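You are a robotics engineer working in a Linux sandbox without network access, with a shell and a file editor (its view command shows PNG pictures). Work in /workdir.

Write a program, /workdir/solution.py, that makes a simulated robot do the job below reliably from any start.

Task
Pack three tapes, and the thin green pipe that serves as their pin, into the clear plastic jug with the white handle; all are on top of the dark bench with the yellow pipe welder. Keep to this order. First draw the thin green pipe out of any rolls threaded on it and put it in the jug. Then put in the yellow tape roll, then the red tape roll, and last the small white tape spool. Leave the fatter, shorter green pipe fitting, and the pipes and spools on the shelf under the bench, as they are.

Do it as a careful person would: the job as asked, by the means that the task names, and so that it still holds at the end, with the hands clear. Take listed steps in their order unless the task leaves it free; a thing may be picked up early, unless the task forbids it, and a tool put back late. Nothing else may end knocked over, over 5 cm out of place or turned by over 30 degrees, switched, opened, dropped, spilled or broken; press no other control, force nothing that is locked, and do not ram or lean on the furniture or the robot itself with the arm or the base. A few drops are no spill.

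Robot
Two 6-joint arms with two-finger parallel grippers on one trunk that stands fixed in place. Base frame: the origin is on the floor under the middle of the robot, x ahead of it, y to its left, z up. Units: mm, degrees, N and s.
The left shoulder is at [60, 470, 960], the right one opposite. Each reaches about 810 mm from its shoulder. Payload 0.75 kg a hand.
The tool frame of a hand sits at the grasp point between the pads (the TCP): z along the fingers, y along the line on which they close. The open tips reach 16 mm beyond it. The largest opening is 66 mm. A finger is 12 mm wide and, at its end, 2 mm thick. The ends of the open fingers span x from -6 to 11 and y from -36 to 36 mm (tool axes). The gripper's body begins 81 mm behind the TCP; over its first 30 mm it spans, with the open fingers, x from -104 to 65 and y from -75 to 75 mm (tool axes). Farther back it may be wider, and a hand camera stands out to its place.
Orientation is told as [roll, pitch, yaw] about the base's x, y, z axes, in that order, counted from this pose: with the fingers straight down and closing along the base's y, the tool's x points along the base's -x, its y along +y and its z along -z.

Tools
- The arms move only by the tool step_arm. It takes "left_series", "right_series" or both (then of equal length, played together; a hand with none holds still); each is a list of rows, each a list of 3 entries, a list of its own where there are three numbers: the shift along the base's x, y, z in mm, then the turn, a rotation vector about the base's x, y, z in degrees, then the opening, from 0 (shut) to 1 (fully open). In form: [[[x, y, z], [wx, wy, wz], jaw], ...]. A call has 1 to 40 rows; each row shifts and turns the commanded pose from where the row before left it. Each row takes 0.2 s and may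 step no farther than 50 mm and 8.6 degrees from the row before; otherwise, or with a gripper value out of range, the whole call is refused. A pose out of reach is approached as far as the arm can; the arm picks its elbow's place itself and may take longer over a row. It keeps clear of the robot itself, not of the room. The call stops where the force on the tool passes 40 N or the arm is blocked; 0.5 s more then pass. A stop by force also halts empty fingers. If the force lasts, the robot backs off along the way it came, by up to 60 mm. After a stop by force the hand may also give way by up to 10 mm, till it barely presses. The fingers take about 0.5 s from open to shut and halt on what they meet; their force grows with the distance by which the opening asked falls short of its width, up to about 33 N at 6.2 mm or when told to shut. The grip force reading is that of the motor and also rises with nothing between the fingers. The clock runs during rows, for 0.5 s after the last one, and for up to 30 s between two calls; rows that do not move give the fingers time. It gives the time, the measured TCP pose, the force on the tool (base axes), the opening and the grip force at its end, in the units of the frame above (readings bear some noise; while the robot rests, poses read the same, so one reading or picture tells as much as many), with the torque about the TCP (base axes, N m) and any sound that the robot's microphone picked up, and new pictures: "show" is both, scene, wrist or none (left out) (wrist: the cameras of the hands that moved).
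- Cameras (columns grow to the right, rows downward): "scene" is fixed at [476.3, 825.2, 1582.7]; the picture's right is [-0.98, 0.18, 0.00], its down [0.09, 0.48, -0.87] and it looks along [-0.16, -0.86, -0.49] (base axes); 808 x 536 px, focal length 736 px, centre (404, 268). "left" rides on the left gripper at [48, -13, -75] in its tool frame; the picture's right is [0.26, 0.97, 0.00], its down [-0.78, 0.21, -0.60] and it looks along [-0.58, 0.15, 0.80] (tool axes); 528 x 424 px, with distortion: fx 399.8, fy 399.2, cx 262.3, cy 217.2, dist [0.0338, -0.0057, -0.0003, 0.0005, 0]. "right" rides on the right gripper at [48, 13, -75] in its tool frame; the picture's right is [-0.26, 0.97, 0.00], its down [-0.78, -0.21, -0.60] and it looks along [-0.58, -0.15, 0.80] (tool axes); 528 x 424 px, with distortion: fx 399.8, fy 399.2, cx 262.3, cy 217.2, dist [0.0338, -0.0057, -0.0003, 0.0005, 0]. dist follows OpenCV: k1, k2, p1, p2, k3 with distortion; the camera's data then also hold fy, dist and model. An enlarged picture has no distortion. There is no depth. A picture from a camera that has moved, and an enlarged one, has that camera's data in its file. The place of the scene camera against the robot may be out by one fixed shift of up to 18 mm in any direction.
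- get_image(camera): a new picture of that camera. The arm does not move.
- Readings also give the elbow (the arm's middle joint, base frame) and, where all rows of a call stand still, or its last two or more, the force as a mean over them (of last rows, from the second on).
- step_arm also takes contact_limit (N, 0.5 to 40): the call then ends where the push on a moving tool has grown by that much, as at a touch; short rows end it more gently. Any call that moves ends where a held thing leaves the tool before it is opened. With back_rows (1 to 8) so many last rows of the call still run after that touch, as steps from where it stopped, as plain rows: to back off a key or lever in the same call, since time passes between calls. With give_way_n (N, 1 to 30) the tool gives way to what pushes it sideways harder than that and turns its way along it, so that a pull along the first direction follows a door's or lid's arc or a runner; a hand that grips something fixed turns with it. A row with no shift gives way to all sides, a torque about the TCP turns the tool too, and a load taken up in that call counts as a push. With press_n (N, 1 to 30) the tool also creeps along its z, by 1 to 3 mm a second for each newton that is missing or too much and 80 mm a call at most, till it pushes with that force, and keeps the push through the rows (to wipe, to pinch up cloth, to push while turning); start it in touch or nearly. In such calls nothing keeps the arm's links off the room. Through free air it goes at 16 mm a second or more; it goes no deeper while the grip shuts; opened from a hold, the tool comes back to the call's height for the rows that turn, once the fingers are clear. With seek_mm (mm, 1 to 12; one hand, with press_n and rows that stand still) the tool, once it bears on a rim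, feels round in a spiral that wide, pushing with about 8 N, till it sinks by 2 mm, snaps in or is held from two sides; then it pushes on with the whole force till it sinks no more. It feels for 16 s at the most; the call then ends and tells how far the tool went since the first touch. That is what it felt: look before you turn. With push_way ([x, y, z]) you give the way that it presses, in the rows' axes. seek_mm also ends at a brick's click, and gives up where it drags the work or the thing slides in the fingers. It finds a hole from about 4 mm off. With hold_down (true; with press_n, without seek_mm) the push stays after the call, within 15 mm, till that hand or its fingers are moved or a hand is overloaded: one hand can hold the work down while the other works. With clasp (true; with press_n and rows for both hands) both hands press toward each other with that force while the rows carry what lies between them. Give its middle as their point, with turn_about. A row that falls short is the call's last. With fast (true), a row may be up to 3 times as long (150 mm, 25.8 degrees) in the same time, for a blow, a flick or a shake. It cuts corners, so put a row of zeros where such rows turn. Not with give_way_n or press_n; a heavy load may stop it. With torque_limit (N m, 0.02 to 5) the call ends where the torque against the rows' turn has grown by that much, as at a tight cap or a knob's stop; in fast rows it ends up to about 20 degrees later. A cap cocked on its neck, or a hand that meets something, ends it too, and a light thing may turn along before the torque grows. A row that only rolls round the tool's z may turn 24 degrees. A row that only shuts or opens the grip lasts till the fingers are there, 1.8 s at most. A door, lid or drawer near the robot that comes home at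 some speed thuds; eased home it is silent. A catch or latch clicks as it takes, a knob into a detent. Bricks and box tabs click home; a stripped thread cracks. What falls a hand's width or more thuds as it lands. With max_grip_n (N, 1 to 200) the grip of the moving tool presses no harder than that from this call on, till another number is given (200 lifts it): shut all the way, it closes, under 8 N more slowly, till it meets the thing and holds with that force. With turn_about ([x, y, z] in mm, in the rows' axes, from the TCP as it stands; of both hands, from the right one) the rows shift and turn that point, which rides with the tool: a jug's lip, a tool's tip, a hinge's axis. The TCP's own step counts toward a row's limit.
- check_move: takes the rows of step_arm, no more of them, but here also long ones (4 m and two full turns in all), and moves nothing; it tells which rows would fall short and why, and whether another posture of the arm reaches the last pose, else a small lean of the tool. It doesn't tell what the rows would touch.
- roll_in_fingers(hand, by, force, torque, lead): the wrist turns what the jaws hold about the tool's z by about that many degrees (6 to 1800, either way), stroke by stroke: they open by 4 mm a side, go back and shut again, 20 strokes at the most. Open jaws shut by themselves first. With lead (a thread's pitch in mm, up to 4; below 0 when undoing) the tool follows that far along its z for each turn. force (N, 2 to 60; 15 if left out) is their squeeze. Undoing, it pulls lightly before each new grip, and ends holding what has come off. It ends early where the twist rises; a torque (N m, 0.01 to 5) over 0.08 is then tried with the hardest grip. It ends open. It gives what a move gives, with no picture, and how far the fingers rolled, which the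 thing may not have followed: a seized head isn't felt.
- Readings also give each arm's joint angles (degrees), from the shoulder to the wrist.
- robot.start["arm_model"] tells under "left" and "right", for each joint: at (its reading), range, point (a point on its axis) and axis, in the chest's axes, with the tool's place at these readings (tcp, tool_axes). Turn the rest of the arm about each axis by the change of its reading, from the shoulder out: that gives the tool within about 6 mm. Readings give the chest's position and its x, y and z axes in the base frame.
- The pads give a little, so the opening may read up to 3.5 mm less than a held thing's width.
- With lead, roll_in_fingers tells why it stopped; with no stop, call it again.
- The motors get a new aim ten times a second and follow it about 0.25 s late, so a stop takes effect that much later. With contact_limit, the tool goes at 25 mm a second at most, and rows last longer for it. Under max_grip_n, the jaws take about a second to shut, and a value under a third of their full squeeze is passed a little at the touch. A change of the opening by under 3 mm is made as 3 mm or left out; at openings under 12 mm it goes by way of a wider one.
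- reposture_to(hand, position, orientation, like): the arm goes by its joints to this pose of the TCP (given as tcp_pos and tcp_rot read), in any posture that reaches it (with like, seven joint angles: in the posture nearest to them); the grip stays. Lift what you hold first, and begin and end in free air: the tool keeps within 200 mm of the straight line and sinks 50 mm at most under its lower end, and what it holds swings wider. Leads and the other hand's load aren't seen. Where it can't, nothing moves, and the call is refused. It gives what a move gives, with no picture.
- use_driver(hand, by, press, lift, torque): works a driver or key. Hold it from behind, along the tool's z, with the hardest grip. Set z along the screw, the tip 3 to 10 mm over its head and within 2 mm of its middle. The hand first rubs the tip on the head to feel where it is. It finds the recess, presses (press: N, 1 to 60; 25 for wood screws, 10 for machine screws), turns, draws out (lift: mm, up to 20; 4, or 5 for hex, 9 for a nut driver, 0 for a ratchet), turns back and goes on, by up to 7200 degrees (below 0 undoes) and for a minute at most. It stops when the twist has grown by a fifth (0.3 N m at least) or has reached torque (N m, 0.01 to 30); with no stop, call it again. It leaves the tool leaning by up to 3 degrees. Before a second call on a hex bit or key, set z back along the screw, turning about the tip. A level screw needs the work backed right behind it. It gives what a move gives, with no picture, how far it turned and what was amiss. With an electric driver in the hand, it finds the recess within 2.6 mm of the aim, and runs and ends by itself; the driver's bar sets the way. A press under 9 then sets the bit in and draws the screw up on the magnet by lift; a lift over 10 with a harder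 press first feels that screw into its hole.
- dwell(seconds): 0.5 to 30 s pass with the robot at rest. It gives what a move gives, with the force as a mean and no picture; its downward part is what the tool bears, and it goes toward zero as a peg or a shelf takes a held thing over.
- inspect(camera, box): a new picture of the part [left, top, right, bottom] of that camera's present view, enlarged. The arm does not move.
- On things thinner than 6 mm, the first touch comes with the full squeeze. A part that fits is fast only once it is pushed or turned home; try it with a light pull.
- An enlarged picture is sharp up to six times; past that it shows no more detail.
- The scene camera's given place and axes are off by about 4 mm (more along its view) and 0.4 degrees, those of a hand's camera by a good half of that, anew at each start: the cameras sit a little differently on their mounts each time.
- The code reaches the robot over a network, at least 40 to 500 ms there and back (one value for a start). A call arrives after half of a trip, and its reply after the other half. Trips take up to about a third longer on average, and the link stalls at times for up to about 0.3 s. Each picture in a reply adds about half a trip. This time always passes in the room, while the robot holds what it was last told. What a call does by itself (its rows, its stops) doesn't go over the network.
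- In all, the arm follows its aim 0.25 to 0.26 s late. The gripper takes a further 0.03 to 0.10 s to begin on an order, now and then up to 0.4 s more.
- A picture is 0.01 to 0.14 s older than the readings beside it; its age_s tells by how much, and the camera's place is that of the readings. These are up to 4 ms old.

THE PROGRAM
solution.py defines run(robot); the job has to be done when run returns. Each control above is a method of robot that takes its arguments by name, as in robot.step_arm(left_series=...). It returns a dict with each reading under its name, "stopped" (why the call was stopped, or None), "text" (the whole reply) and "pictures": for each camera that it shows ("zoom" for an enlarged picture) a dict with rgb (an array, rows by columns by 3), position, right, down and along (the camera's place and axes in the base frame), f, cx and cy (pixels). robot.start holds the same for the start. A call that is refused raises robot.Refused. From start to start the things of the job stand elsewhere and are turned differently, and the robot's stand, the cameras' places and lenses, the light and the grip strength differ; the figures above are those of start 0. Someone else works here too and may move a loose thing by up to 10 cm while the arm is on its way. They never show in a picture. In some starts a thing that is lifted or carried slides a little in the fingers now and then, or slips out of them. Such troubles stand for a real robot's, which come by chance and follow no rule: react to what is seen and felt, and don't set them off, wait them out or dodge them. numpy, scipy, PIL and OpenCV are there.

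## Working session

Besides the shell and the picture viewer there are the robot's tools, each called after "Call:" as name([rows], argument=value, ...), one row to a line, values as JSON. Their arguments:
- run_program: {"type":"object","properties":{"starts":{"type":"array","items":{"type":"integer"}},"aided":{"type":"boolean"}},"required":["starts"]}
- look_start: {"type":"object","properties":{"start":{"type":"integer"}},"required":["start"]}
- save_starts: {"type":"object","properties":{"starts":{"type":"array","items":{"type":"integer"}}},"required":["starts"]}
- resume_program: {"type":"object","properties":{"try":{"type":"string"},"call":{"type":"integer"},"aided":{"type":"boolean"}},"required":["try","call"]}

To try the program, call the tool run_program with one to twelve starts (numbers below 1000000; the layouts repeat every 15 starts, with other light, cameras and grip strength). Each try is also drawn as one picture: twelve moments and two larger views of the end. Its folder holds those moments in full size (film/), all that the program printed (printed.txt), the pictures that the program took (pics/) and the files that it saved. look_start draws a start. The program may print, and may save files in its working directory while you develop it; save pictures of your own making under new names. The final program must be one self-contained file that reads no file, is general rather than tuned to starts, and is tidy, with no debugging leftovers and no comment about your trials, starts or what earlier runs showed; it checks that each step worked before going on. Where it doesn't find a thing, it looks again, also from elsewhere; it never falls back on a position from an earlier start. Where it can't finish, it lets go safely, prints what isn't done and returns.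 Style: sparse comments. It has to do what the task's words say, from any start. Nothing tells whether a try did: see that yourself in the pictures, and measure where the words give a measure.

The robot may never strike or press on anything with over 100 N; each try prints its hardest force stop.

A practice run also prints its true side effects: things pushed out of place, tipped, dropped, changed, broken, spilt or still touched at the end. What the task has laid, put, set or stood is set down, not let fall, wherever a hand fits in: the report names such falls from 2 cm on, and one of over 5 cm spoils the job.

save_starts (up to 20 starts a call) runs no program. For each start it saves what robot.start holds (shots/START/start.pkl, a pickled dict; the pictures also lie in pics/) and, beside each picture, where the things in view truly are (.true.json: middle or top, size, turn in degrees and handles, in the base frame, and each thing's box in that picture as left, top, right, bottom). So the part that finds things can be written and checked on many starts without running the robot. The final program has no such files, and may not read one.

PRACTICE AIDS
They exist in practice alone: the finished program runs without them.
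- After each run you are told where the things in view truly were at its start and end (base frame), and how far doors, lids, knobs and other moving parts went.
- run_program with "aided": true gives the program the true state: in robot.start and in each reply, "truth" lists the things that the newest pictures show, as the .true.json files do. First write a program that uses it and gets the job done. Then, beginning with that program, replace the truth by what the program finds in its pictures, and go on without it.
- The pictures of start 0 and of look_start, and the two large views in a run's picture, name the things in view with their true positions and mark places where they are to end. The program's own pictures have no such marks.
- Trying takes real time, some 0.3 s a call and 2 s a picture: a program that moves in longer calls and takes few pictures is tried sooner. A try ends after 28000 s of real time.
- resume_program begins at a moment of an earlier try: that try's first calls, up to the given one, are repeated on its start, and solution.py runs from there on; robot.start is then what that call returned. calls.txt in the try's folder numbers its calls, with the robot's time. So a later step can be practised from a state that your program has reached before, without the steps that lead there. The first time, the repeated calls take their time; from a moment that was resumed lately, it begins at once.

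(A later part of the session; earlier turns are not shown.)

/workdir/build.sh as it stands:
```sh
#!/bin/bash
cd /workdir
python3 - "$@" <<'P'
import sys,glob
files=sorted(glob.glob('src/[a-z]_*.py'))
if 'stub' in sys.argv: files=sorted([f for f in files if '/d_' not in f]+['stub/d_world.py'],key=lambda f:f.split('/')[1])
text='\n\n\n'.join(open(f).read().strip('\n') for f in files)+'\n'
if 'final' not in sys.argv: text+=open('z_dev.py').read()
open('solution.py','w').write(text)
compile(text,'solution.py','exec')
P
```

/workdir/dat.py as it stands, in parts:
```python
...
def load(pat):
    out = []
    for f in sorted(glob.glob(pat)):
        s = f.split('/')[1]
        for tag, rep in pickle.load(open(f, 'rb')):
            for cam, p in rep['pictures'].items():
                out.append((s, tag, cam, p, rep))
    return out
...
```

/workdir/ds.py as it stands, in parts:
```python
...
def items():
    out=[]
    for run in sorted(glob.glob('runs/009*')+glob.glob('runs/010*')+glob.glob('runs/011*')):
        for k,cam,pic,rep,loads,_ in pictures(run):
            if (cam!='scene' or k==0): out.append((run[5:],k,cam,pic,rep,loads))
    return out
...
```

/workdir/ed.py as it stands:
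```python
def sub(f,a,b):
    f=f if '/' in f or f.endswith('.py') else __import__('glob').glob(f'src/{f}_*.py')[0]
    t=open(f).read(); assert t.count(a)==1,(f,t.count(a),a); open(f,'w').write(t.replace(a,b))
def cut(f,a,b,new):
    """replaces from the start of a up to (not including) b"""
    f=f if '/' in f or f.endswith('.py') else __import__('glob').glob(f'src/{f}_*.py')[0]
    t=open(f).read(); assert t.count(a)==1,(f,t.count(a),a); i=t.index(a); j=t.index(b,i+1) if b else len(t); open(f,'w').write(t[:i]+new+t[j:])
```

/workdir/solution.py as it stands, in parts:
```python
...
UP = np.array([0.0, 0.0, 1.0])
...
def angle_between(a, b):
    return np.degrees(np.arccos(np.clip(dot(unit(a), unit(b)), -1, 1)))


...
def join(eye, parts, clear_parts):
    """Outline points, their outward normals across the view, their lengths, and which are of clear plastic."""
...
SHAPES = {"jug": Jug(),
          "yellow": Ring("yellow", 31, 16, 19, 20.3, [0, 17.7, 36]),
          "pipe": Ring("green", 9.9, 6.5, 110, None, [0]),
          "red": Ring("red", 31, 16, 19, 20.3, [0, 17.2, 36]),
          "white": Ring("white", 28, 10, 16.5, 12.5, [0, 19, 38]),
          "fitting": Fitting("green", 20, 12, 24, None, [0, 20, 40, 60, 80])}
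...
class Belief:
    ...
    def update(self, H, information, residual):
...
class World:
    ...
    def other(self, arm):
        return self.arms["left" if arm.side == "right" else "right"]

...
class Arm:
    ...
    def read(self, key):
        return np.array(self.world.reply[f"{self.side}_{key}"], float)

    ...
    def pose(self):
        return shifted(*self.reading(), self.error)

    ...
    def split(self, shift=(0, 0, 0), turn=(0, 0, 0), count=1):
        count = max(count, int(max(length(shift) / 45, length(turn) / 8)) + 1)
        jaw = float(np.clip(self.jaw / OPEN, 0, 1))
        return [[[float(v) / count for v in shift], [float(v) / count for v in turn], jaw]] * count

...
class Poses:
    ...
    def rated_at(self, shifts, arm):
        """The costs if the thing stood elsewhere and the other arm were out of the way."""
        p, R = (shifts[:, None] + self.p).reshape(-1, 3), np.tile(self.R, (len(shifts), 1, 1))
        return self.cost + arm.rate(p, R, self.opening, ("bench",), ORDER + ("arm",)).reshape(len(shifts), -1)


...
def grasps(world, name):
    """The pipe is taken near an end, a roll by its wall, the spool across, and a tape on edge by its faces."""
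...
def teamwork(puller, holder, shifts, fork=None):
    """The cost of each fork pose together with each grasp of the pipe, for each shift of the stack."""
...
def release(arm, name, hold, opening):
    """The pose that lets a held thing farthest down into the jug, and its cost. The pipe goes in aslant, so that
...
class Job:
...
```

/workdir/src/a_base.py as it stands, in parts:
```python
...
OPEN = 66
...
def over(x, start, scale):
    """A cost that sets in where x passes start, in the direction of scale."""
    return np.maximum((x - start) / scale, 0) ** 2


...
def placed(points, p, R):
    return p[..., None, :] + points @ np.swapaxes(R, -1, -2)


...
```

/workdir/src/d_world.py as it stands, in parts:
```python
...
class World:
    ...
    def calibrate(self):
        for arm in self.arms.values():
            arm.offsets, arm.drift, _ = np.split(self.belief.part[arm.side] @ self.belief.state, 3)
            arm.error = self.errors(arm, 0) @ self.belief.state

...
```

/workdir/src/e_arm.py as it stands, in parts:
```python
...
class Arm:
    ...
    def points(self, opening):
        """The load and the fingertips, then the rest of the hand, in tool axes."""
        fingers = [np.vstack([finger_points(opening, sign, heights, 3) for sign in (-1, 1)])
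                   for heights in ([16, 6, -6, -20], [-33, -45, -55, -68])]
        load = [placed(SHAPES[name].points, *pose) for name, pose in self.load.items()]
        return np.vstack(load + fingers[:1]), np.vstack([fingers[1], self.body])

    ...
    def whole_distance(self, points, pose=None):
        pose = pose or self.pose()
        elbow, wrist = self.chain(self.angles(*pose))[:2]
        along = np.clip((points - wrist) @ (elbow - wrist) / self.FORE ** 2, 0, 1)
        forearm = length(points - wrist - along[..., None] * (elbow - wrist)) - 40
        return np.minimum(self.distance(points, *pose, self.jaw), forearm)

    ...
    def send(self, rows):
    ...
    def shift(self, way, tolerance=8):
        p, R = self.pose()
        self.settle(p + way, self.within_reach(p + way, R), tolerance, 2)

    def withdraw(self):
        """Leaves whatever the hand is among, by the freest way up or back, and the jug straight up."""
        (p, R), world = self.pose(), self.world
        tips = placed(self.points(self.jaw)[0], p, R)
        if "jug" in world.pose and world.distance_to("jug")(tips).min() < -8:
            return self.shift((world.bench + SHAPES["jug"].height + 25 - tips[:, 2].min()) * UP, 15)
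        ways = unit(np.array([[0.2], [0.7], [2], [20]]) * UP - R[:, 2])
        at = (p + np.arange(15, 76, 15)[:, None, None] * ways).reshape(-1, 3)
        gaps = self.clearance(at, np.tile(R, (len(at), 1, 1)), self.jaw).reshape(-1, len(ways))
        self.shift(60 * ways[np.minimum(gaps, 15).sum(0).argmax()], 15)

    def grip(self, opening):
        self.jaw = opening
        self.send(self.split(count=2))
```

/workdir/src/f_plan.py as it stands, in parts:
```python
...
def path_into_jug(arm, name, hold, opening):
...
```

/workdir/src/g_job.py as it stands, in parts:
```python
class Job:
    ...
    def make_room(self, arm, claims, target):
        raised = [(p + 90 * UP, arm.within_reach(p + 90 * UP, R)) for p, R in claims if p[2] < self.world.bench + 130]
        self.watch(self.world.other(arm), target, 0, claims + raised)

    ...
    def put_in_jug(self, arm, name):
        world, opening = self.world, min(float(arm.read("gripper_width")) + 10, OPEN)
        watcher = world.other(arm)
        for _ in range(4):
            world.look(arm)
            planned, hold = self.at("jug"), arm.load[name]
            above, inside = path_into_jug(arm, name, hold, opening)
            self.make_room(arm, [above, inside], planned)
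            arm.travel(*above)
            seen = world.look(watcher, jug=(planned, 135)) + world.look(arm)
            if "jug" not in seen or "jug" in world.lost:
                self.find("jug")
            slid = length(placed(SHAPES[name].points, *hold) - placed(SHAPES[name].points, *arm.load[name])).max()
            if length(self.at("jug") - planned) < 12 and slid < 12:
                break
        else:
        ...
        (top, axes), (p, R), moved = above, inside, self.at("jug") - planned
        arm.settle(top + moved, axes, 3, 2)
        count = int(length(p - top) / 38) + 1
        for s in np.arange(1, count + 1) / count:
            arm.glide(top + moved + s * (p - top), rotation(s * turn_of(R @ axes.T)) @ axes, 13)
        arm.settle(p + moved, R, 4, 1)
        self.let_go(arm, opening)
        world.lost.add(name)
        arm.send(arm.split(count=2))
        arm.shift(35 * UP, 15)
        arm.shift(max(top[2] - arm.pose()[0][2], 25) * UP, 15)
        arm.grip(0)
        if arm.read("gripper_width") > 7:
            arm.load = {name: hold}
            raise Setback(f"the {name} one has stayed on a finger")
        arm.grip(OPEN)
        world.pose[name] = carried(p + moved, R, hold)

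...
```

```bash
cd /workdir && cat runs/028_*/printed.txt; python3 sm.py 028; for s in 316 317 322; do echo == $s; grep -n -B8 -A6 'passed its limit' runs/028_start$s/log.txt | cut -c1-200 | head -30; done
```

```text
start312 find yellow@0 find jug@3 pull6 p+ R y+ R r+ R w+ cpu 29 calls 160
start313 find yellow@0 find jug@3 move_stack@6 pull5 p+ L y+ L r+ L 
    [160] approach the white one is not where it was seen find jug@162 find white@163 L w+ cpu 42 calls 197
start314 find yellow@0 find jug@3 move_stack@7 pull9 p+ R y+ R r+ R w+ cpu 34 calls 181
start315 find yellow@0 find jug@3 pull0 p+ R y+ R r+ R w+ cpu 30 calls 165
start316 find yellow@0 find jug@3 pull0 p+ R y+ R r+ L 
    [154] travel the left hand has no free way 
    [156] settle stopped in row 6 (left hand): the force on the tool passed its limit at 40 N (the readings are from after the st w+ cpu 34 calls 179
start317 find yellow@0 find jug@3 
    [36] bear stopped in row 2 (left hand): the force on the tool passed its limit at 40 N (the readings are from after the stop pull0 p+ R y+ R r+ R w+ cpu 33 calls 166
start318 find yellow@0 find jug@3 pull9 p+ R y+ R r+ R w+ cpu 28 calls 159
start319 find yellow@0 find jug@3 move_stack@10 pull7 p+ L y+ L r+ L w? cpu 43 calls 195
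start320 find yellow@0 find jug@3 move_stack@7 pull7 p+ R y+ R r+ R w+ cpu 38 calls 180
start321 find yellow@0 find jug@3 
    [11] check the jug one has been moved find jug@11 find yellow@15 find pipe@17 pull0 p+ R y+ R r+ R w? cpu 41 calls 171
start322 find yellow@0 find jug@3 pull8 p+ R 
    [95] settle stopped in row 3 (right hand): the force on the tool passed its limit at 40 N (the readings are from after the s find jug@95 find yellow@96 
    [98] watch the right hand finds no pose that is free and within reach L 
    [106] check the jug one has been moved find jug@106 find yellow@108 R 
    [143] put_in_jug the red one has stayed on a finger r+ R w+ cpu 38 calls 196
start323 find yellow@0 find jug@3 pull9 p+ R y+ R r+ R 
    [145] approach the white one is not where it was seen find jug@147 find white@148 R w+ cpu 32 calls 186
== 316
336-settle right [ 320.5  -85.5 1099.2] R(78,24) 6 2
337-travel left [ 368.3  135.  1071.8] R(-47,0)
338-SETBACK in travel the left hand has no free way
339-SETBACK in put_in_jug the left hand has no free way
340-recover True
341-    155 l 216.7 2 [0. 0. 0.] -> [ 394.5 -127.6  911. ] [ -0.6 -40.6 -60.5] F [  9. -16.  -4.] w 51.1 
342-withdraw left
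343-settle left [378.7 -94.4 960.8] R(-60,39) 15 2
344:    156 l 218.7 6 [-16.7  29.   49.8] -> [ 382.5 -103.8  928.8] [ -0.2 -38.4 -60.8] F [-6. 14. -1.] w 51.1 stopped in row 6 (left hand): the force on the tool passed its limit at 40 N (the reading
345:SETBACK in settle stopped in row 6 (left hand): the force on the tool passed its limit at 40 N (the readings are from after the stop) (hand on the other arm); the commanded pose is now the measure
346:SETBACK in withdraw stopped in row 6 (left hand): the force on the tool passed its limit at 40 N (the readings are from after the stop) (hand on the other arm); the commanded pose is now the measu
347-put_in_jug left white
348-    157 get_image {'camera': 'left'} 
349-     saw w386,-101,917/3* lost fpry b861 err [ 0.5  4.9 -0.4  1.2  0.3  0.9] w[ 2.4  1.2 11.6]/40
350-make_room left (([ 368.1  135.8 1071.9] R(-47,0)) ([ 368.1  135.8 1003.9] R(-47,0))) [367.3 138.4 935.9]
351-watch right [367.3 138.4 935.9] 0 (([ 368.1  135.8 1071.9] R(-47,0)) ([ 368.1  135.8 1003.9] R(-47,0)))
352-travel right [ 214.9  -32.1 1099.2] R(48,23) jaw=66
== 317
80-     saw p445,-148,908/0 lost  b854 err [ 9.4 -5.1  0.   0.9 -1.1 -2.1]
81-    33 r 47.8 3 [ -1.2   7.3 -12.1] -> [ 438.3 -152.8  968.1] [  2.  -44.6 106. ] F [4. 0. 7.] w 38.1 
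82-settle right [ 446.9 -152.4  959.2] R(105,45) 2 2
83-    34 r 48.9 2 [-1.3  5.5 -8.8] -> [ 438.6 -147.9  959.4] [  1.7 -44.7 105.5] F [8. 1. 7.] w 37.8 
84- => approach None
85-    35 r 50.1 2 [0. 0. 0.] -> [ 438.2 -147.4  959. ] [  1.7 -44.8 105.6] F [-1. -2.  5.] w 18.2 
86-pull right left ([ 438.2 -151.7  940.1] R(-45,59))
87-bear left [-0. -0. -7.] ([ 438.2 -151.7  940.1] R(-45,59))
88:    36 l 51.5 2 [ -3.8   0.7 -18.3] -> [ 432.6 -150.5  937.3] [ -9.6 -59.1 -34.9] F [ 2. -5.  3.] w 37.1 stopped in row 2 (left hand): the force on the tool passed its limit at 40 N (the readings a
89:SETBACK in bear stopped in row 2 (left hand): the force on the tool passed its limit at 40 N (the readings are from after the stop); the commanded pose is now the measured one
90-bear left [ -0.  -0. -14.] ([ 438.2 -151.7  940.1] R(-45,59))
91-    37 l 52.5 2 [ -5.1   5.4 -53.8] -> [ 431.6 -151.3  936.9] [ -9.3 -59.  -35.5] F [  4. -11.  17.] w 37.1 
92-bear left [-0. -0. -5.] ([ 438.2 -151.7  940.1] R(-45,59))
93-    38 l 53.5 2 [ -2.9  -0.2 -11.9] -> [ 426.9 -154.1  935.6] [-10.6 -59.  -34.4] F [  5. -12.  21.] w 37.4 
94-bear right [ 0.1 -0.   8. ] ([ 448.  -152.7  958.8] R(104,45))
95-    39 r 54.6 2 [ 4.3  2.4 20.7] -> [ 438.3 -147.3  959.2] [  1.8 -44.7 105.5] F [ -9.  -4. -13.] w 18.2 
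== 322
199-settle right [ 492.1  124.9 1048.6] R(56,65) 4 1
200-    91 r 150.4 1 [ 1.4  2.3 16. ] -> [ 490.6  125.3 1050.9] [ -2.5 -65.5  59. ] F [-11. -15.  -3.] w 13.0 
201-let_go right 23.0
202-    92 r 151.9 2 [0. 0. 0.] -> [ 490.7  125.5 1051.3] [ -2.5 -65.6  59.1] F [-4. -8. -0.] w 23.0 
203-    93 r 153.2 2 [0. 0. 0.] -> [ 490.7  125.6 1051.4] [ -2.5 -65.6  59.1] F [-4. -8. -0.] w 23.0 
204-settle right [ 491.6  126.4 1087.1] R(56,67) 15 2
205-    94 r 154.9 4 [-2.6 -3.5 60.7] -> [ 491.2  127.  1095.8] [ -2.8 -68.5  59.3] F [ -9. -12.  -9.] w 23.0 
206-settle right [ 492.2  127.7 1121.5] R(55,73) 15 2
207:    95 r 156.4 3 [-0.5 -0.7 14.8] -> [ 492.7  127.9 1092.9] [ -3.1 -69.9  59.4] F [-14. -16.  -7.] w 23.0 stopped in row 3 (right hand): the force on the tool passed its limit at 40 N (the reading
208:SETBACK in settle stopped in row 3 (right hand): the force on the tool passed its limit at 40 N (the readings are from after the stop); the commanded pose is now the measured one
209:SETBACK in put_in_jug stopped in row 3 (right hand): the force on the tool passed its limit at 40 N (the readings are from after the stop); the commanded pose is now the measured one
210-recover True
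211-find jug
212-watch left [484.9 165.6 934.3] 0
213-    96 get_image {'camera': 'left'} 
214-     saw j484,165,934/0 lost fpy b859 err [ 2.8  3.1 -1.3 -0.3  1.1  6.2]
215-find yellow
```

```bash
cd /workdir && awk '/^pack white/,0' runs/028_start316/log.txt | cut -c1-220 | head -75
```

```text
pack white
packer white
 => packer left
make_room left (([ 395.4 -124.1  881.5] R(-60,39)) ([ 376.8  130.2 1067.9] R(-47,9)) ([376.8 130.2 962.8] R(-47,9))) [369.2 137.9 936.3]
watch right [369.2 137.9 936.3] 0 (([ 395.4 -124.1  881.5] R(-60,39)) ([ 376.8  130.2 1067.9] R(-47,9)) ([376.8 130.2 962.8] R(-47,9)) ([ 395.4 -124.1  971.5] R(-60,39)) ([ 376.8  130.2 1052.8] R(-47,9)))
travel right [ 216.3  -32.2 1099.5] R(48,23) jaw=66
    135 r 188.7 11 [-132.3 -176.5   12.5] -> [ 217.2  -28.  1102.6] [ -2.5 -25.   51.9] F [ 6. 16.  5.] w 65.7 
settle right [ 216.3  -32.2 1099.5] R(48,23) 6 2
pick left white <lambda>
approach left (white) <lambda> ()
travel left [ 382.  -100.8  926. ] R(-60,39) jaw=66
    136 l 192.9 15 [ 112.1 -207.2  -39.8] -> [ 346.2   71.9 1088.2] [ -1.  -27.7 -54.3] F [-10.  13.  -7.] w 66.0 
    137 l 194.6 4 [ 19.  -65.6 -46.5] -> [ 364.2    6.1 1038.2] [ -0.7 -31.6 -57. ] F [-9. 14. -4.] w 66.0 
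check left
    138 get_image {'camera': 'right'} 
     saw j368,137,935/0 lost fpry b861 err [-0.8 -4.5  1.1 -0.4  1.8 -2.7]
    139 l 196.6 5 [ 12.7 -73.  -64.4] -> [377.1 -65.4 973.9] [ -0.7 -37.6 -59. ] F [-10.  18.  -2.] w 66.0 
check left
    140 get_image {'camera': 'right'} 
     saw j367,137,935/0 lost fpry b861 err [-0.5 -4.7  1.1 -0.7  1.7 -2.5]
    141 l 198.4 3 [  0.1 -39.9 -44.9] -> [ 377.8 -104.5  928.5] [ -0.5 -41.2 -61.1] F [-9. 17.  1.] w 66.0 
settle left [ 382.  -100.8  926. ] R(-60,39) 6 2
check left
    142 get_image {'camera': 'right'} 
     saw j368,138,935/0 lost fpry b861 err [-1.  -5.6  1.9 -0.5  1.8 -2.5]
    143 get_image {'camera': 'left'} 
     saw w396,-126,870/0 lost fpry b861 err [ 0.3  4.  -0.7  1.3  0.4  0.8]
settle left [ 388.5 -113.2  901.3] R(-60,39) 2.5 3
    144 l 200.8 4 [ 13.2 -10.6 -26.9] -> [ 387.3 -117.4  902.3] [ -0.3 -41.5 -60.8] F [-9. 17.  2.] w 66.0 
    145 get_image {'camera': 'left'} 
     saw w396,-127,870/0 lost fpry b861 err [ 0.2  4.6 -0.4  1.2  0.4  0.8]
    146 l 202.8 3 [  4.4  -6.5 -12.1] -> [ 392.2 -124.   889.1] [ -0.4 -41.6 -60.4] F [-11.  21.   0.] w 66.0 
settle left [ 394.9 -124.3  880.6] R(-60,39) 2 2
    147 l 203.6 1 [ 2.3 -4.8 -8.3] -> [ 394.6 -129.   881.1] [ -0.5 -41.1 -60.4] F [-14.  23.   0.] w 66.0 
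 => approach None
    148 l 205.4 2 [0. 0. 0.] -> [ 395.3 -128.7  881.1] [ -0.5 -41.1 -60.5] F [-13.  21.   1.] w 51.1 
settle left [ 395.6 -124.1  910.7] R(-60,39) 8 2
    149 l 206.9 4 [ 0.7 -1.7 54.1] -> [ 395.1 -129.5  902. ] [ -0.5 -40.4 -60.6] F [  0.   0. -10.] w 51.1 
    150 l 207.8 1 [-2.2  4.5  0.2] -> [ 394.8 -128.8  909.5] [ -0.5 -40.7 -60.6] F [ 15. -26.  -3.] w 51.1 
put_in_jug left white
    151 get_image {'camera': 'left'} 
     saw w396,-127,898/0* lost fpry b861 err [ 0.5  4.8 -0.4  1.2  0.4  0.9] w[ 3.2  1.6 11.6]/40
make_room left (([ 368.3  135.  1071.8] R(-47,0)) ([ 368.3  135.  1003.9] R(-47,0))) [367.3 138.4 935.9]
watch right [367.3 138.4 935.9] 0 (([ 368.3  135.  1071.8] R(-47,0)) ([ 368.3  135.  1003.9] R(-47,0)))
travel right [ 320.5  -85.5 1099.2] R(78,24) jaw=66
    152 r 212.4 15 [105.8 -82.2  37.5] -> [ 323.  -117.8 1156.7] [ -0.3 -24.9  79.8] F [1. 0. 7.] w 65.7 
    153 r 213.6 3 [ -0.7  26.9 -45.4] -> [ 320.3  -89.7 1110.3] [ -2.  -24.7  81.3] F [ 1. -0.  6.] w 65.7 
    154 r 214.5 1 [  3.2   8.  -14.3] -> [ 323.5  -82.4 1096. ] [ -2.6 -25.2  81.1] F [1. 0. 7.] w 65.7 
settle right [ 320.5  -85.5 1099.2] R(78,24) 6 2
travel left [ 368.3  135.  1071.8] R(-47,0)
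SETBACK in travel the left hand has no free way
SETBACK in put_in_jug the left hand has no free way
recover True
    155 l 216.7 2 [0. 0. 0.] -> [ 394.5 -127.6  911. ] [ -0.6 -40.6 -60.5] F [  9. -16.  -4.] w 51.1 
withdraw left
settle left [378.7 -94.4 960.8] R(-60,39) 15 2
    156 l 218.7 6 [-16.7  29.   49.8] -> [ 382.5 -103.8  928.8] [ -0.2 -38.4 -60.8] F [-6. 14. -1.] w 51.1 stopped in row 6 (left hand): the force on the tool passed its limit at 40 N (the readings are from after the sto
SETBACK in settle stopped in row 6 (left hand): the force on the tool passed its limit at 40 N (the readings are from after the stop) (hand on the other arm); the commanded pose is now the measured one
SETBACK in withdraw stopped in row 6 (left hand): the force on the tool passed its limit at 40 N (the readings are from after the stop) (hand on the other arm); the commanded pose is now the measured one
put_in_jug left white
    157 get_image {'camera': 'left'} 
     saw w386,-101,917/3* lost fpry b861 err [ 0.5  4.9 -0.4  1.2  0.3  0.9] w[ 2.4  1.2 11.6]/40
make_room left (([ 368.1  135.8 1071.9] R(-47,0)) ([ 368.1  135.8 1003.9] R(-47,0))) [367.3 138.4 935.9]
watch right [367.3 138.4 935.9] 0 (([ 368.1  135.8 1071.9] R(-47,0)) ([ 368.1  135.8 1003.9] R(-47,0)))
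travel right [ 214.9  -32.1 1099.2] R(48,23) jaw=66
    158 r 220.9 3 [-47.4  -3.   85.6] -> [ 274.4  -75.1 1168.4] [ -4.1 -31.4  73.6] F [ 2.  0. -7.] w 65.7 
    159 r 223.4 9 [-57.7  46.7 -78.5] -> [ 214.7  -31.  1094.8] [ -2.3 -24.2  51.6] F [ 5. 17.  7.] w 65.7 
settle right [ 214.9  -32.1 1099.2] R(48,23) 6 2
travel left [ 368.1  135.8 1071.9] R(-47,0)
    160 l 226.4 11 [ 16.4 131.1 154.1] -> [ 401.2   16.3 1068.6] [ -0.8 -20.1 -53.4] F [ 0. -0. -9.] w 51.1 
    161 l 229.3 11 [-33.1 113.2  11.6] -> [ 370.5  130.4 1093.2] [ -0.9  -2.2 -48.6] F [ 17. -19.  12.] w 51.1 
    162 l 230.2 1 [ -3.6  -2.7 -22.8] -> [ 367.3  130.  1071.3] [ -1.   -1.2 -48.7] F [ 16. -17.  10.] w 51.1 
settle left [ 368.1  135.8 1071.9] R(-47,0) 6 2
    163 get_image {'camera': 'right'} 
     saw j367,137,935/0 lost fpry b861 err [-0.9 -4.7  1.2 -0.6  1.8 -2.5]
```

```bash
cd /workdir && sed -n '180,300p' runs/028_start322/log.txt | cut -c1-200
```

```text
    82 r 135.9 2 [0. 0. 0.] -> [ 509.6 -154.7  917.2] [ -0.1 -10.5  31.1] F [-12.  -9.  -0.] w 13.1 
settle right [ 510.2 -153.6  948.1] R(30,10) 8 2
    83 r 137.7 4 [ 0.5  0.3 49.3] -> [ 510.5 -153.   941.4] [  0.1 -10.4  31. ] F [-0. -1. -9.] w 13.0 
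put_in_jug right yellow
    84 get_image {'camera': 'right'} 
     saw r493,-134,885/0 y494,-133,928/0* lost fp b859 err [ 0.4  1.2  0.9  0.1  0.2 -1.1] y[ 0.2 23.6 12.8]/9
make_room right (([ 492.1  124.6 1070.6] R(56,65)) ([ 492.1  124.6 1048.5] R(56,65))) [484.8 165.3 934.3]
watch left [484.8 165.3 934.3] 0 (([ 492.1  124.6 1070.6] R(56,65)) ([ 492.1  124.6 1048.5] R(56,65)))
travel right [ 492.1  124.6 1070.6] R(56,65)
    85 r 142.2 11 [-16.5 147.8 133.2] -> [ 499.8   -2.6 1066.6] [  1.6 -41.9  47. ] F [ 0.  0. -6.] w 13.0 
    86 r 145.1 10 [-16.3 114.   11.6] -> [ 480.9  107.7 1103.3] [ -2.1 -65.6  59. ] F [-18. -22.  -7.] w 13.0 
    87 r 146.3 2 [  9.9  15.3 -34. ] -> [ 490.2  123.4 1068.3] [ -2.2 -65.2  59.1] F [-19. -25.  -5.] w 13.0 
settle right [ 492.1  124.6 1070.6] R(56,65) 6 2
    88 get_image {'camera': 'left'} 
     saw j484,165,934/0 lost fp b859 err [ 2.8  3.1 -1.2 -0.3  1.1  6.2]
    89 get_image {'camera': 'right'} 
     saw y477,146,1063/55* lost fp b859 err [ 0.9  0.8  0.7  0.4  0.8 -0.6] y[-1.1 23.8 15.1]/9
settle right [ 492.1  124.9 1070.6] R(56,65) 3 2
    90 r 149.4 2 [ -0.2  -1.  -30.5] -> [ 491.1  123.5 1041.9] [ -1.8 -64.7  58.3] F [6. 6. 5.] w 13.0 
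settle right [ 492.1  124.9 1048.6] R(56,65) 4 1
    91 r 150.4 1 [ 1.4  2.3 16. ] -> [ 490.6  125.3 1050.9] [ -2.5 -65.5  59. ] F [-11. -15.  -3.] w 13.0 
let_go right 23.0
    92 r 151.9 2 [0. 0. 0.] -> [ 490.7  125.5 1051.3] [ -2.5 -65.6  59.1] F [-4. -8. -0.] w 23.0 
    93 r 153.2 2 [0. 0. 0.] -> [ 490.7  125.6 1051.4] [ -2.5 -65.6  59.1] F [-4. -8. -0.] w 23.0 
settle right [ 491.6  126.4 1087.1] R(56,67) 15 2
    94 r 154.9 4 [-2.6 -3.5 60.7] -> [ 491.2  127.  1095.8] [ -2.8 -68.5  59.3] F [ -9. -12.  -9.] w 23.0 
settle right [ 492.2  127.7 1121.5] R(55,73) 15 2
    95 r 156.4 3 [-0.5 -0.7 14.8] -> [ 492.7  127.9 1092.9] [ -3.1 -69.9  59.4] F [-14. -16.  -7.] w 23.0 stopped in row 3 (right hand): the force on the tool passed its limit at 40 N (the readings ar
SETBACK in settle stopped in row 3 (right hand): the force on the tool passed its limit at 40 N (the readings are from after the stop); the commanded pose is now the measured one
SETBACK in put_in_jug stopped in row 3 (right hand): the force on the tool passed its limit at 40 N (the readings are from after the stop); the commanded pose is now the measured one
recover True
find jug
watch left [484.9 165.6 934.3] 0
    96 get_image {'camera': 'left'} 
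     saw j484,165,934/0 lost fpy b859 err [ 2.8  3.1 -1.3 -0.3  1.1  6.2]
find yellow
watch left [ 479.7  151.  1046.3] 0
travel left [ 313.5  219.  1175.1] R(-22,23) jaw=66
    97 l 159.4 5 [ -8.9 -63.   33.9] -> [ 308.8  214.2 1173.5] [  2.1 -23.8 -29.6] F [-6. 10. -8.] w 66.0 
settle left [ 313.5  219.  1175.1] R(-22,23) 6 2
    98 get_image {'camera': 'left'} 
     saw j483,166,934/0 lost fpy b859 err [ 4.   4.7 -1.6 -0.8  1.1  6.3]
watch right [ 479.7  151.  1046.3] 0
SETBACK in watch the right hand finds no pose that is free and within reach
    99 get_image {'camera': 'right'} 
     saw y484,153,1067/65* lost fp b856 err [-0.7  1.9 -6.5 -0.1  1.1 -0.3]
packer yellow
 => packer left
make_room left (([ 482.5  169.2 1091.7] R(-71,37)) ([ 482.5  170.1 1091.6] R(-13,11)) ([488.3 166.1 962.5] R(4,4))) [481.5 166.  931.7]
watch right [481.5 166.  931.7] 0 (([ 482.5  169.2 1091.7] R(-71,37)) ([ 482.5  170.1 1091.6] R(-13,11)) ([488.3 166.1 962.5] R(4,4)) ([ 488.3  166.1 1052.5] R(2,5)))
travel right [ 355.1  -24.6 1094.9] R(56,24) jaw=66
    100 r 164.0 1 [ -7.8 -11.9  20.9] -> [ 487.8  122.2 1093.5] [ -2.6 -68.9  59. ] F [20. 26.  5.] w 66.0 
    101 r 165.6 4 [-29.8 -50.5  57.2] -> [ 458.    74.  1156.4] [ -3.2 -69.8  59.9] F [17. 21.  7.] w 66.0 
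    102 r 169.3 13 [-100.4  -91.9  -68.5] -> [ 353.5  -28.  1113.8] [ -0.8 -26.5  57.9] F [-11. -18. -12.] w 66.0 
settle right [ 355.1  -24.6 1094.9] R(56,24) 6 2
    103 r 170.5 2 [  4.4   0.7 -14.4] -> [ 355.7  -26.2 1101.2] [ -0.6 -24.7  57.5] F [ -8. -11.  -6.] w 66.0 
pick left yellow <lambda>
approach left (yellow) <lambda> ()
travel left [ 475.5  193.9 1137. ] R(-71,37) jaw=45
    104 l 173.7 11 [155.7 -10.2 -24.9] -> [ 464.6  203.5 1147.5] [-26.9 -29.4 -29.7] F [-14.   6.  -7.] w 45.0 
    105 l 174.9 1 [  9.  -14.3  -6.4] -> [ 473.8  189.1 1141.1] [-25.6 -30.  -31. ] F [-14.   7.  -8.] w 45.0 
settle left [ 475.5  193.9 1137. ] R(-71,37) 6 2
check left
    106 get_image {'camera': 'right'} 
     saw j472,149,930/0 y501,149,889/89* lost fpy b856 err [-0.5  0.9 -4.  -0.5  0.7 -0.9]
SETBACK in check the jug one has been moved
SETBACK in approach the jug one has been moved
SETBACK in pick the jug one has been moved
recover True
find jug
watch left [472.2 149.  931. ] 0
travel left [ 316.8  270.  1131.4] R(-37,14) jaw=66
    107 l 181.4 9 [-165.3   81.3    0. ] -> [ 314.7  265.7 1139.6] [  1.1 -15.9 -45.1] F [11. -7.  7.] w 66.0 
settle left [ 316.8  270.  1131.4] R(-37,14) 6 2
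    108 get_image {'camera': 'left'} 
     saw j474,157,930/0 y505,160,887/89* lost fp b856 err [-0.9  0.8 -3.3 -0.5  1.9  4.2]
find yellow
watch left [505.9 160.  887.2] 0
travel left [ 344.2  272.4 1087.7] R(-34,14) jaw=66
    109 l 183.9 3 [ 35.4   4.  -60.3] -> [ 342.7  272.9 1088.1] [  1.5 -13.7 -39.7] F [ 0. -1.  6.] w 66.0 
settle left [ 344.2  272.4 1087.7] R(-34,14) 6 2
    110 get_image {'camera': 'left'} 
     saw j474,156,930/0 y506,159,887/89* lost fp b856 err [-1.   1.5 -3.5 -0.4  1.7  4.2]
pack red
packer red
 => packer right
make_room right (([ 476.1 -117.5  895. ] R(44,9)) ([ 437.8  149.4 1070.2] R(56,61)) ([ 438.4  150.4 1036.9] R(56,59))) [474.7 156.5 930.8]
watch left [474.7 156.5 930.8] 0 (([ 476.1 -117.5  895. ] R(44,9)) ([ 437.8  149.4 1070.2] R(56,61)) ([ 438.4  150.4 1036.9] R(56,59)) ([ 476.1 -117.5  985. ] R(44,9)))
travel left [ 317.6  275.2 1131.2] R(-37,14) jaw=66
    111 l 186.8 3 [-27.    1.   65.6] -> [ 321.9  272.7 1139.7] [  1.7 -16.6 -41.4] F [ 3. -0. -6.] w 66.0 
settle left [ 317.6  275.2 1131.2] R(-37,14) 6 2
    112 l 187.9 1 [ -0.8  -0.9 -23.6] -> [ 318.5  273.6 1130.4] [  1.5 -14.4 -41.7] F [0. 1. 3.] w 66.0 
pick right red <lambda>
approach right (red) <lambda> ()
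travel right [ 471.2 -122.4  946.6] R(44,9) jaw=38
    113 r 189.9 4 [ 49.5 -35.  -67.7] -> [ 405.9  -60.8 1037. ] [ -0.4 -18.3  52.1] F [2. 2. 6.] w 38.0 
check right
    114 get_image {'camera': 'left'} 
     saw j474,156,930/0 lost fp b856 err [-0.7  0.9 -3.5 -0.4  1.7  4. ]
    115 r 192.8 5 [ 54.8 -52.7 -71.7] -> [ 460.  -113.2  965. ] [  0.1 -11.7  46.4] F [3. 3. 7.] w 38.0 
    116 r 194.0 1 [ 10.5 -11.8 -14.7] -> [ 470.3 -124.5  949.3] [  0.2 -10.3  45. ] F [2. 2. 5.] w 38.0 
settle right [ 471.2 -122.4  946.6] R(44,9) 6 2
check right
    117 get_image {'camera': 'left'} 
     saw j474,156,930/0 lost fp b856 err [-0.7  0.8 -3.6 -0.4  1.7  4. ]
    118 get_image {'camera': 'right'} 
     saw r491,-134,882/0 w491,-134,864/0 lost fp b856 err [-0.   1.4 -3.8 -0.3  0.3 -0.1]
settle right [ 474.1 -119.1  918.4] R(44,9) 2.5 3
    119 r 197.2 3 [  3.5   3.7 -27.2] -> [ 474.  -122.9  922.5] [  0.2 -10.1  45. ] F [3. 3. 6.] w 38.0 
    120 r 198.3 1 [2.7 8.2 6.4] -> [ 474.7 -118.4  923. ] [  0.  -10.9  45.3] F [-16. -15.  -2.] w 38.0 
    121 get_image {'camera': 'right'} 
     saw r491,-134,881/0 w491,-134,865/0 lost fp b856 err [-0.1  1.3 -3.8 -0.3  0.3 -0.1]
    122 r 200.8 3 [ -3.6  -4.5 -20.9] -> [ 473.4 -119.4  908.1] [  0.1 -10.3  45.3] F [4. 2. 7.] w 38.0 
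settle right [ 476.5 -116.8  894.2] R(44,9) 2 2
    123 r 202.1 2 [  3.1   1.2 -10.1] -> [ 474.9 -119.   895.5] [ 0.  -9.8 45.4] F [-8. -6.  2.] w 38.0 
    124 r 203.1 1 [ 3.6  2.5 21.4] -> [ 477.1 -117.8  896.2] [ -0.2 -10.4  45. ] F [-5. -5. -6.] w 38.0 
 => approach None
    125 r 204.6 2 [0. 0. 0.] -> [ 477.5 -117.8  897. ] [ -0.2 -10.5  45.1] F [6. 6. 0.] w 13.7 
settle right [ 477.3 -116.6  923.2] R(43,10) 8 2
    126 r 206.3 4 [ 3.5  3.  37. ] -> [ 481.9 -113.8  925.9] [ -0.2 -11.   45.1] F [ -1.  -1. -10.] w 13.7 
put_in_jug right red
```

View /workdir/runs/028_start316/film.png

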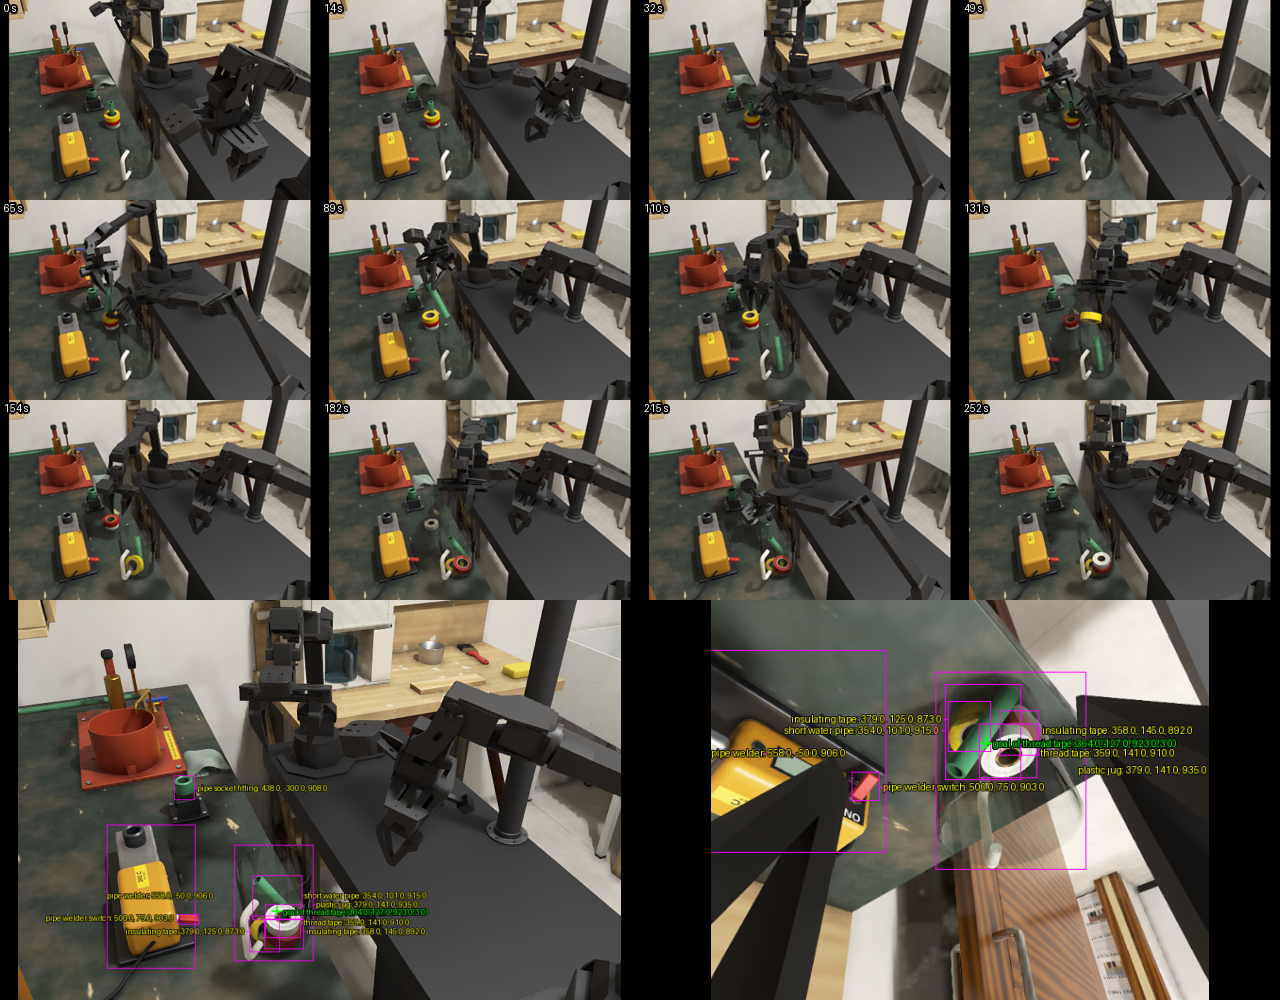

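```bash
cd /workdir && cat > tmp/pk.py <<'P'
import sys,pickle,glob,numpy as np,time
src=open('solution.py').read().split('\nimport pickle as _pk')[0]
exec(src)
np.set_printoptions(precision=1,suppress=True,linewidth=200)
class Rb: 
    Refused=RuntimeError
def job_for(d, jug=None):
    calls=pickle.load(open(d+'/calls.pkl','rb'))
    r=Rb(); r.start=calls[0][2]; j=Job(r); w=j.world
    k=next(i for i,c in enumerate(calls) if 'jug' in c[3] and 'pipe' in c[3] and 'yellow' in c[3])
    w.pose.update(calls[k+1][3]); w.lost=set(SHAPES)-set(w.pose)
    b=w.pose['yellow'][0][2]-45.5
    for n in w.pose:
        w.pose[n]=(w.pose[n][0]+(860-b)*UP,w.pose[n][1])
        if n=='jug':
            w.pose[n][0][2]=935
            if jug is not None: w.pose[n][0][:2]+=jug
        w.home[n]=w.pose[n][0]; w.back=max(w.back,w.pose[n][0][0]+{"jug":65,"fitting":0}.get(n,100))
    return j
DIRS=[glob.glob(f'runs/02[78]_start{s}')[0] for s in range(300,315)]
if __name__=='__main__':
  for d in DIRS:
    j=job_for(d); w=j.world; out=[]
    for arm in j.arms:
        c,p,R=release(arm,'yellow',(np.array([0,23.5,12]),np.eye(3)),24)
        g=[grasps(w,n).rated_at(np.zeros((1,3)),arm).min() for n in ('yellow','white')]
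        t=teamwork(arm,w.other(arm),np.zeros((1,3))).min()
        out.append(f"{arm.side[0]}: team {t:5.1f} grasp {g[0]:5.1f} {g[1]:5.1f} rel {c:5.1f} tilt {angle_between(R[:,2],-UP) if R is not None else -1:3.0f} z {p[2] if p is not None else 0:5.0f}")
    print(int(d[-3:])%15,w.pose['yellow'][0][:2],w.pose['jug'][0][:2],' | '.join(out))
P
python3 tmp/pk.py; grep -c 'stayed on a finger' runs/02[4-8]*/log.txt | grep -v ':0'
```

```text
0 [ 434.5 -192.9] [449.6  78. ] l: team  16.3 grasp   inf   inf rel   4.2 tilt  15 z   994 | r: team   4.6 grasp   0.0   0.0 rel   4.9 tilt  45 z  1019
1 [ 387.7 -130.8] [366.7 124.7] l: team   5.4 grasp   3.4   1.6 rel   4.1 tilt  10 z   991 | r: team   4.2 grasp   0.0   0.0 rel   4.8 tilt  45 z  1019
2 [ 453.9 -128.5] [461.2  50.3] l: team  13.4 grasp   inf  10.9 rel   4.4 tilt  25 z  1005 | r: team   4.1 grasp   0.0   0.8 rel   4.7 tilt  45 z  1016
3 [ 437.1 -128.3] [405.   64.5] l: team   8.9 grasp   8.4   4.1 rel   4.1 tilt  10 z   991 | r: team   4.2 grasp   0.0   0.0 rel   4.6 tilt  40 z  1013
4 [ 432.6 -187.8] [432.  -76.2] l: team   inf grasp   inf   inf rel   4.7 tilt  45 z  1016 | r: team   inf grasp   0.2   3.5 rel   4.2 tilt  15 z   994
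5 [ 476.2 -135.3] [432.9  30.6] l: team   inf grasp   inf   inf rel   4.4 tilt  25 z  1005 | r: team   inf grasp   0.0   0.0 rel   4.6 tilt  35 z  1010
6 [ 342.3 -152.8] [351.3  14.7] l: team   9.6 grasp   5.8   5.8 rel   4.2 tilt  10 z   991 | r: team   4.3 grasp   0.0   0.0 rel   4.4 tilt  15 z   994
7 [ 488.8 -133.6] [471.1 141.7] l: team  12.7 grasp   inf   8.0 rel   4.1 tilt  10 z   991 | r: team   4.0 grasp   0.0   0.0 rel   6.1 tilt  60 z  1041
8 [ 388.7 -126.4] [375.6  43.5] l: team   8.6 grasp   5.1   9.1 rel   4.1 tilt  10 z   991 | r: team   4.8 grasp   0.0   0.0 rel   4.5 tilt  30 z  1008
9 [ 373.8 -128.7] [363.1  99. ] l: team   4.6 grasp   3.3   1.6 rel   4.1 tilt  10 z   991 | r: team   4.3 grasp   0.0   0.0 rel   4.7 tilt  40 z  1013
10 [ 334.3 -143.6] [314.9 168.5] l: team   5.5 grasp   3.2   1.3 rel   4.1 tilt  10 z   991 | r: team   4.0 grasp   0.0   0.0 rel   5.0 tilt  50 z  1025
11 [ 391.8 -180.4] [393.3 130.8] l: team   8.3 grasp   inf   6.1 rel   4.1 tilt  10 z   991 | r: team   3.8 grasp   0.0   0.0 rel   5.0 tilt  50 z  1025
12 [ 449.6 -157.2] [404.4 172.5] l: team  11.2 grasp   inf   6.8 rel   4.1 tilt  10 z   991 | r: team   3.9 grasp   0.0   0.0 rel   5.8 tilt  55 z  1033
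13 [ 485.7 -140.3] [453.4 -32.6] l: team   inf grasp   inf   inf rel   4.6 tilt  40 z  1013 | r: team   inf grasp   0.2   2.5 rel   4.5 tilt  30 z  1008
14 [ 485.6 -144.5] [475.7  33.4] l: team   inf grasp   inf   inf rel   4.5 tilt  30 z  1008 | r: team   6.6 grasp   0.0   0.0 rel   4.7 tilt  45 z  1016
runs/026_start202/log.txt:2
runs/026_start207/log.txt:1
runs/027_start307/log.txt:1
runs/028_start322/log.txt:1
```

```bash
cd /workdir && cp -r src old/src_028 && python3 - <<'P'
import sys; sys.path.insert(0,'/workdir')
from ed import *
sub('g','self.make_room(arm, [above, inside], planned)','self.make_room(arm, [arm.pose(), above, inside], planned)')
sub('g','''        arm.send(arm.split(count=2))
        arm.shift(35 * UP, 15)
        arm.shift(max(top[2] - arm.pose()[0][2], 25) * UP, 15)
        arm.grip(0)
''','''        # A roll can stay wedged between fingers that lean far over.
        arm.grip(min(opening + 18 * (name != "pipe" and angle_between(R[:, 2], -UP) > 47), OPEN))
        for height in (p[2] + 35, top[2] + 10):
            with contextlib.suppress(Stop):
                arm.shift(max(height - arm.pose()[0][2], 0) * UP, 15)
        arm.grip(0)
''')
sub('e','''        self.jaw = opening
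        self.send(self.split(count=2))
''','''        self.jaw = opening
        try:
            self.send(self.split(count=2))
        except Stop:
            self.send(self.split(count=2))
''')
sub('e','''        self.shift(60 * ways[np.minimum(gaps, 15).sum(0).argmax()], 15)
''','''        step = 15 * ways[np.minimum(gaps, 15).sum(0).argmax()]
        hand = placed(np.vstack(self.points(self.jaw)), p + np.arange(5)[:, None] * step, R)
        apart = world.other(self).whole_distance(hand).min(1)
        self.shift(np.cumprod(apart[1:] > min(apart[0] - 2, 8)).sum() * step, 14)
''')
P
./build.sh; cat > tmp/wd.py <<'P'
import sys,pickle
sys.argv=['x']
exec(open('tmp/pk.py').read().split('DIRS=')[0])
d='runs/028_start316'
j=job_for(d); w=j.world
calls=pickle.load(open(d+'/calls.pkl','rb')); looks=pickle.load(open(d+'/looks.pkl','rb'))
st=looks[151]; w.belief.state,w.belief.spread=st[0],st[1]; w.pose.clear(); w.pose.update(st[2]); w.lost,w.resting,w.packed,w.back=st[3:7]
def at(n):
    w.reply=dict(calls[0][2])
    for c in calls[1:n+1]: w.reply.update(c[2])
    for s,a in w.arms.items(): a.load,a.jaw,_=st[8][s]
    w.calibrate()
at(155)
L=w.arms['left']; Rr=w.arms['right']
L.shift=lambda way,t: print('shift',way)
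print('apart',Rr.whole_distance(placed(np.vstack(L.points(L.jaw)),*L.pose())).min()); L.withdraw()
at(156); print('apart at stop',Rr.whole_distance(placed(np.vstack(L.points(L.jaw)),*L.pose())).min())
at(151)
Rr.travel=lambda p,R,**k: print('watcher to',p)
above,inside=path_into_jug(L,'white',L.load['white'],61)
j.make_room(L,[above,inside],j.at('jug')); print('with present pose:'); j.make_room(L,[L.pose(),above,inside],j.at('jug')); print(Rr.pose()[0])
P
python3 tmp/wd.py
```

```text
apart 24.400969493810287
shift [-4.1  7.1 12.6]
apart at stop 6.616354383618106
watcher to [ 320.5  -85.5 1099.2]
with present pose:
[ 214.   -36.4 1106.2]
```

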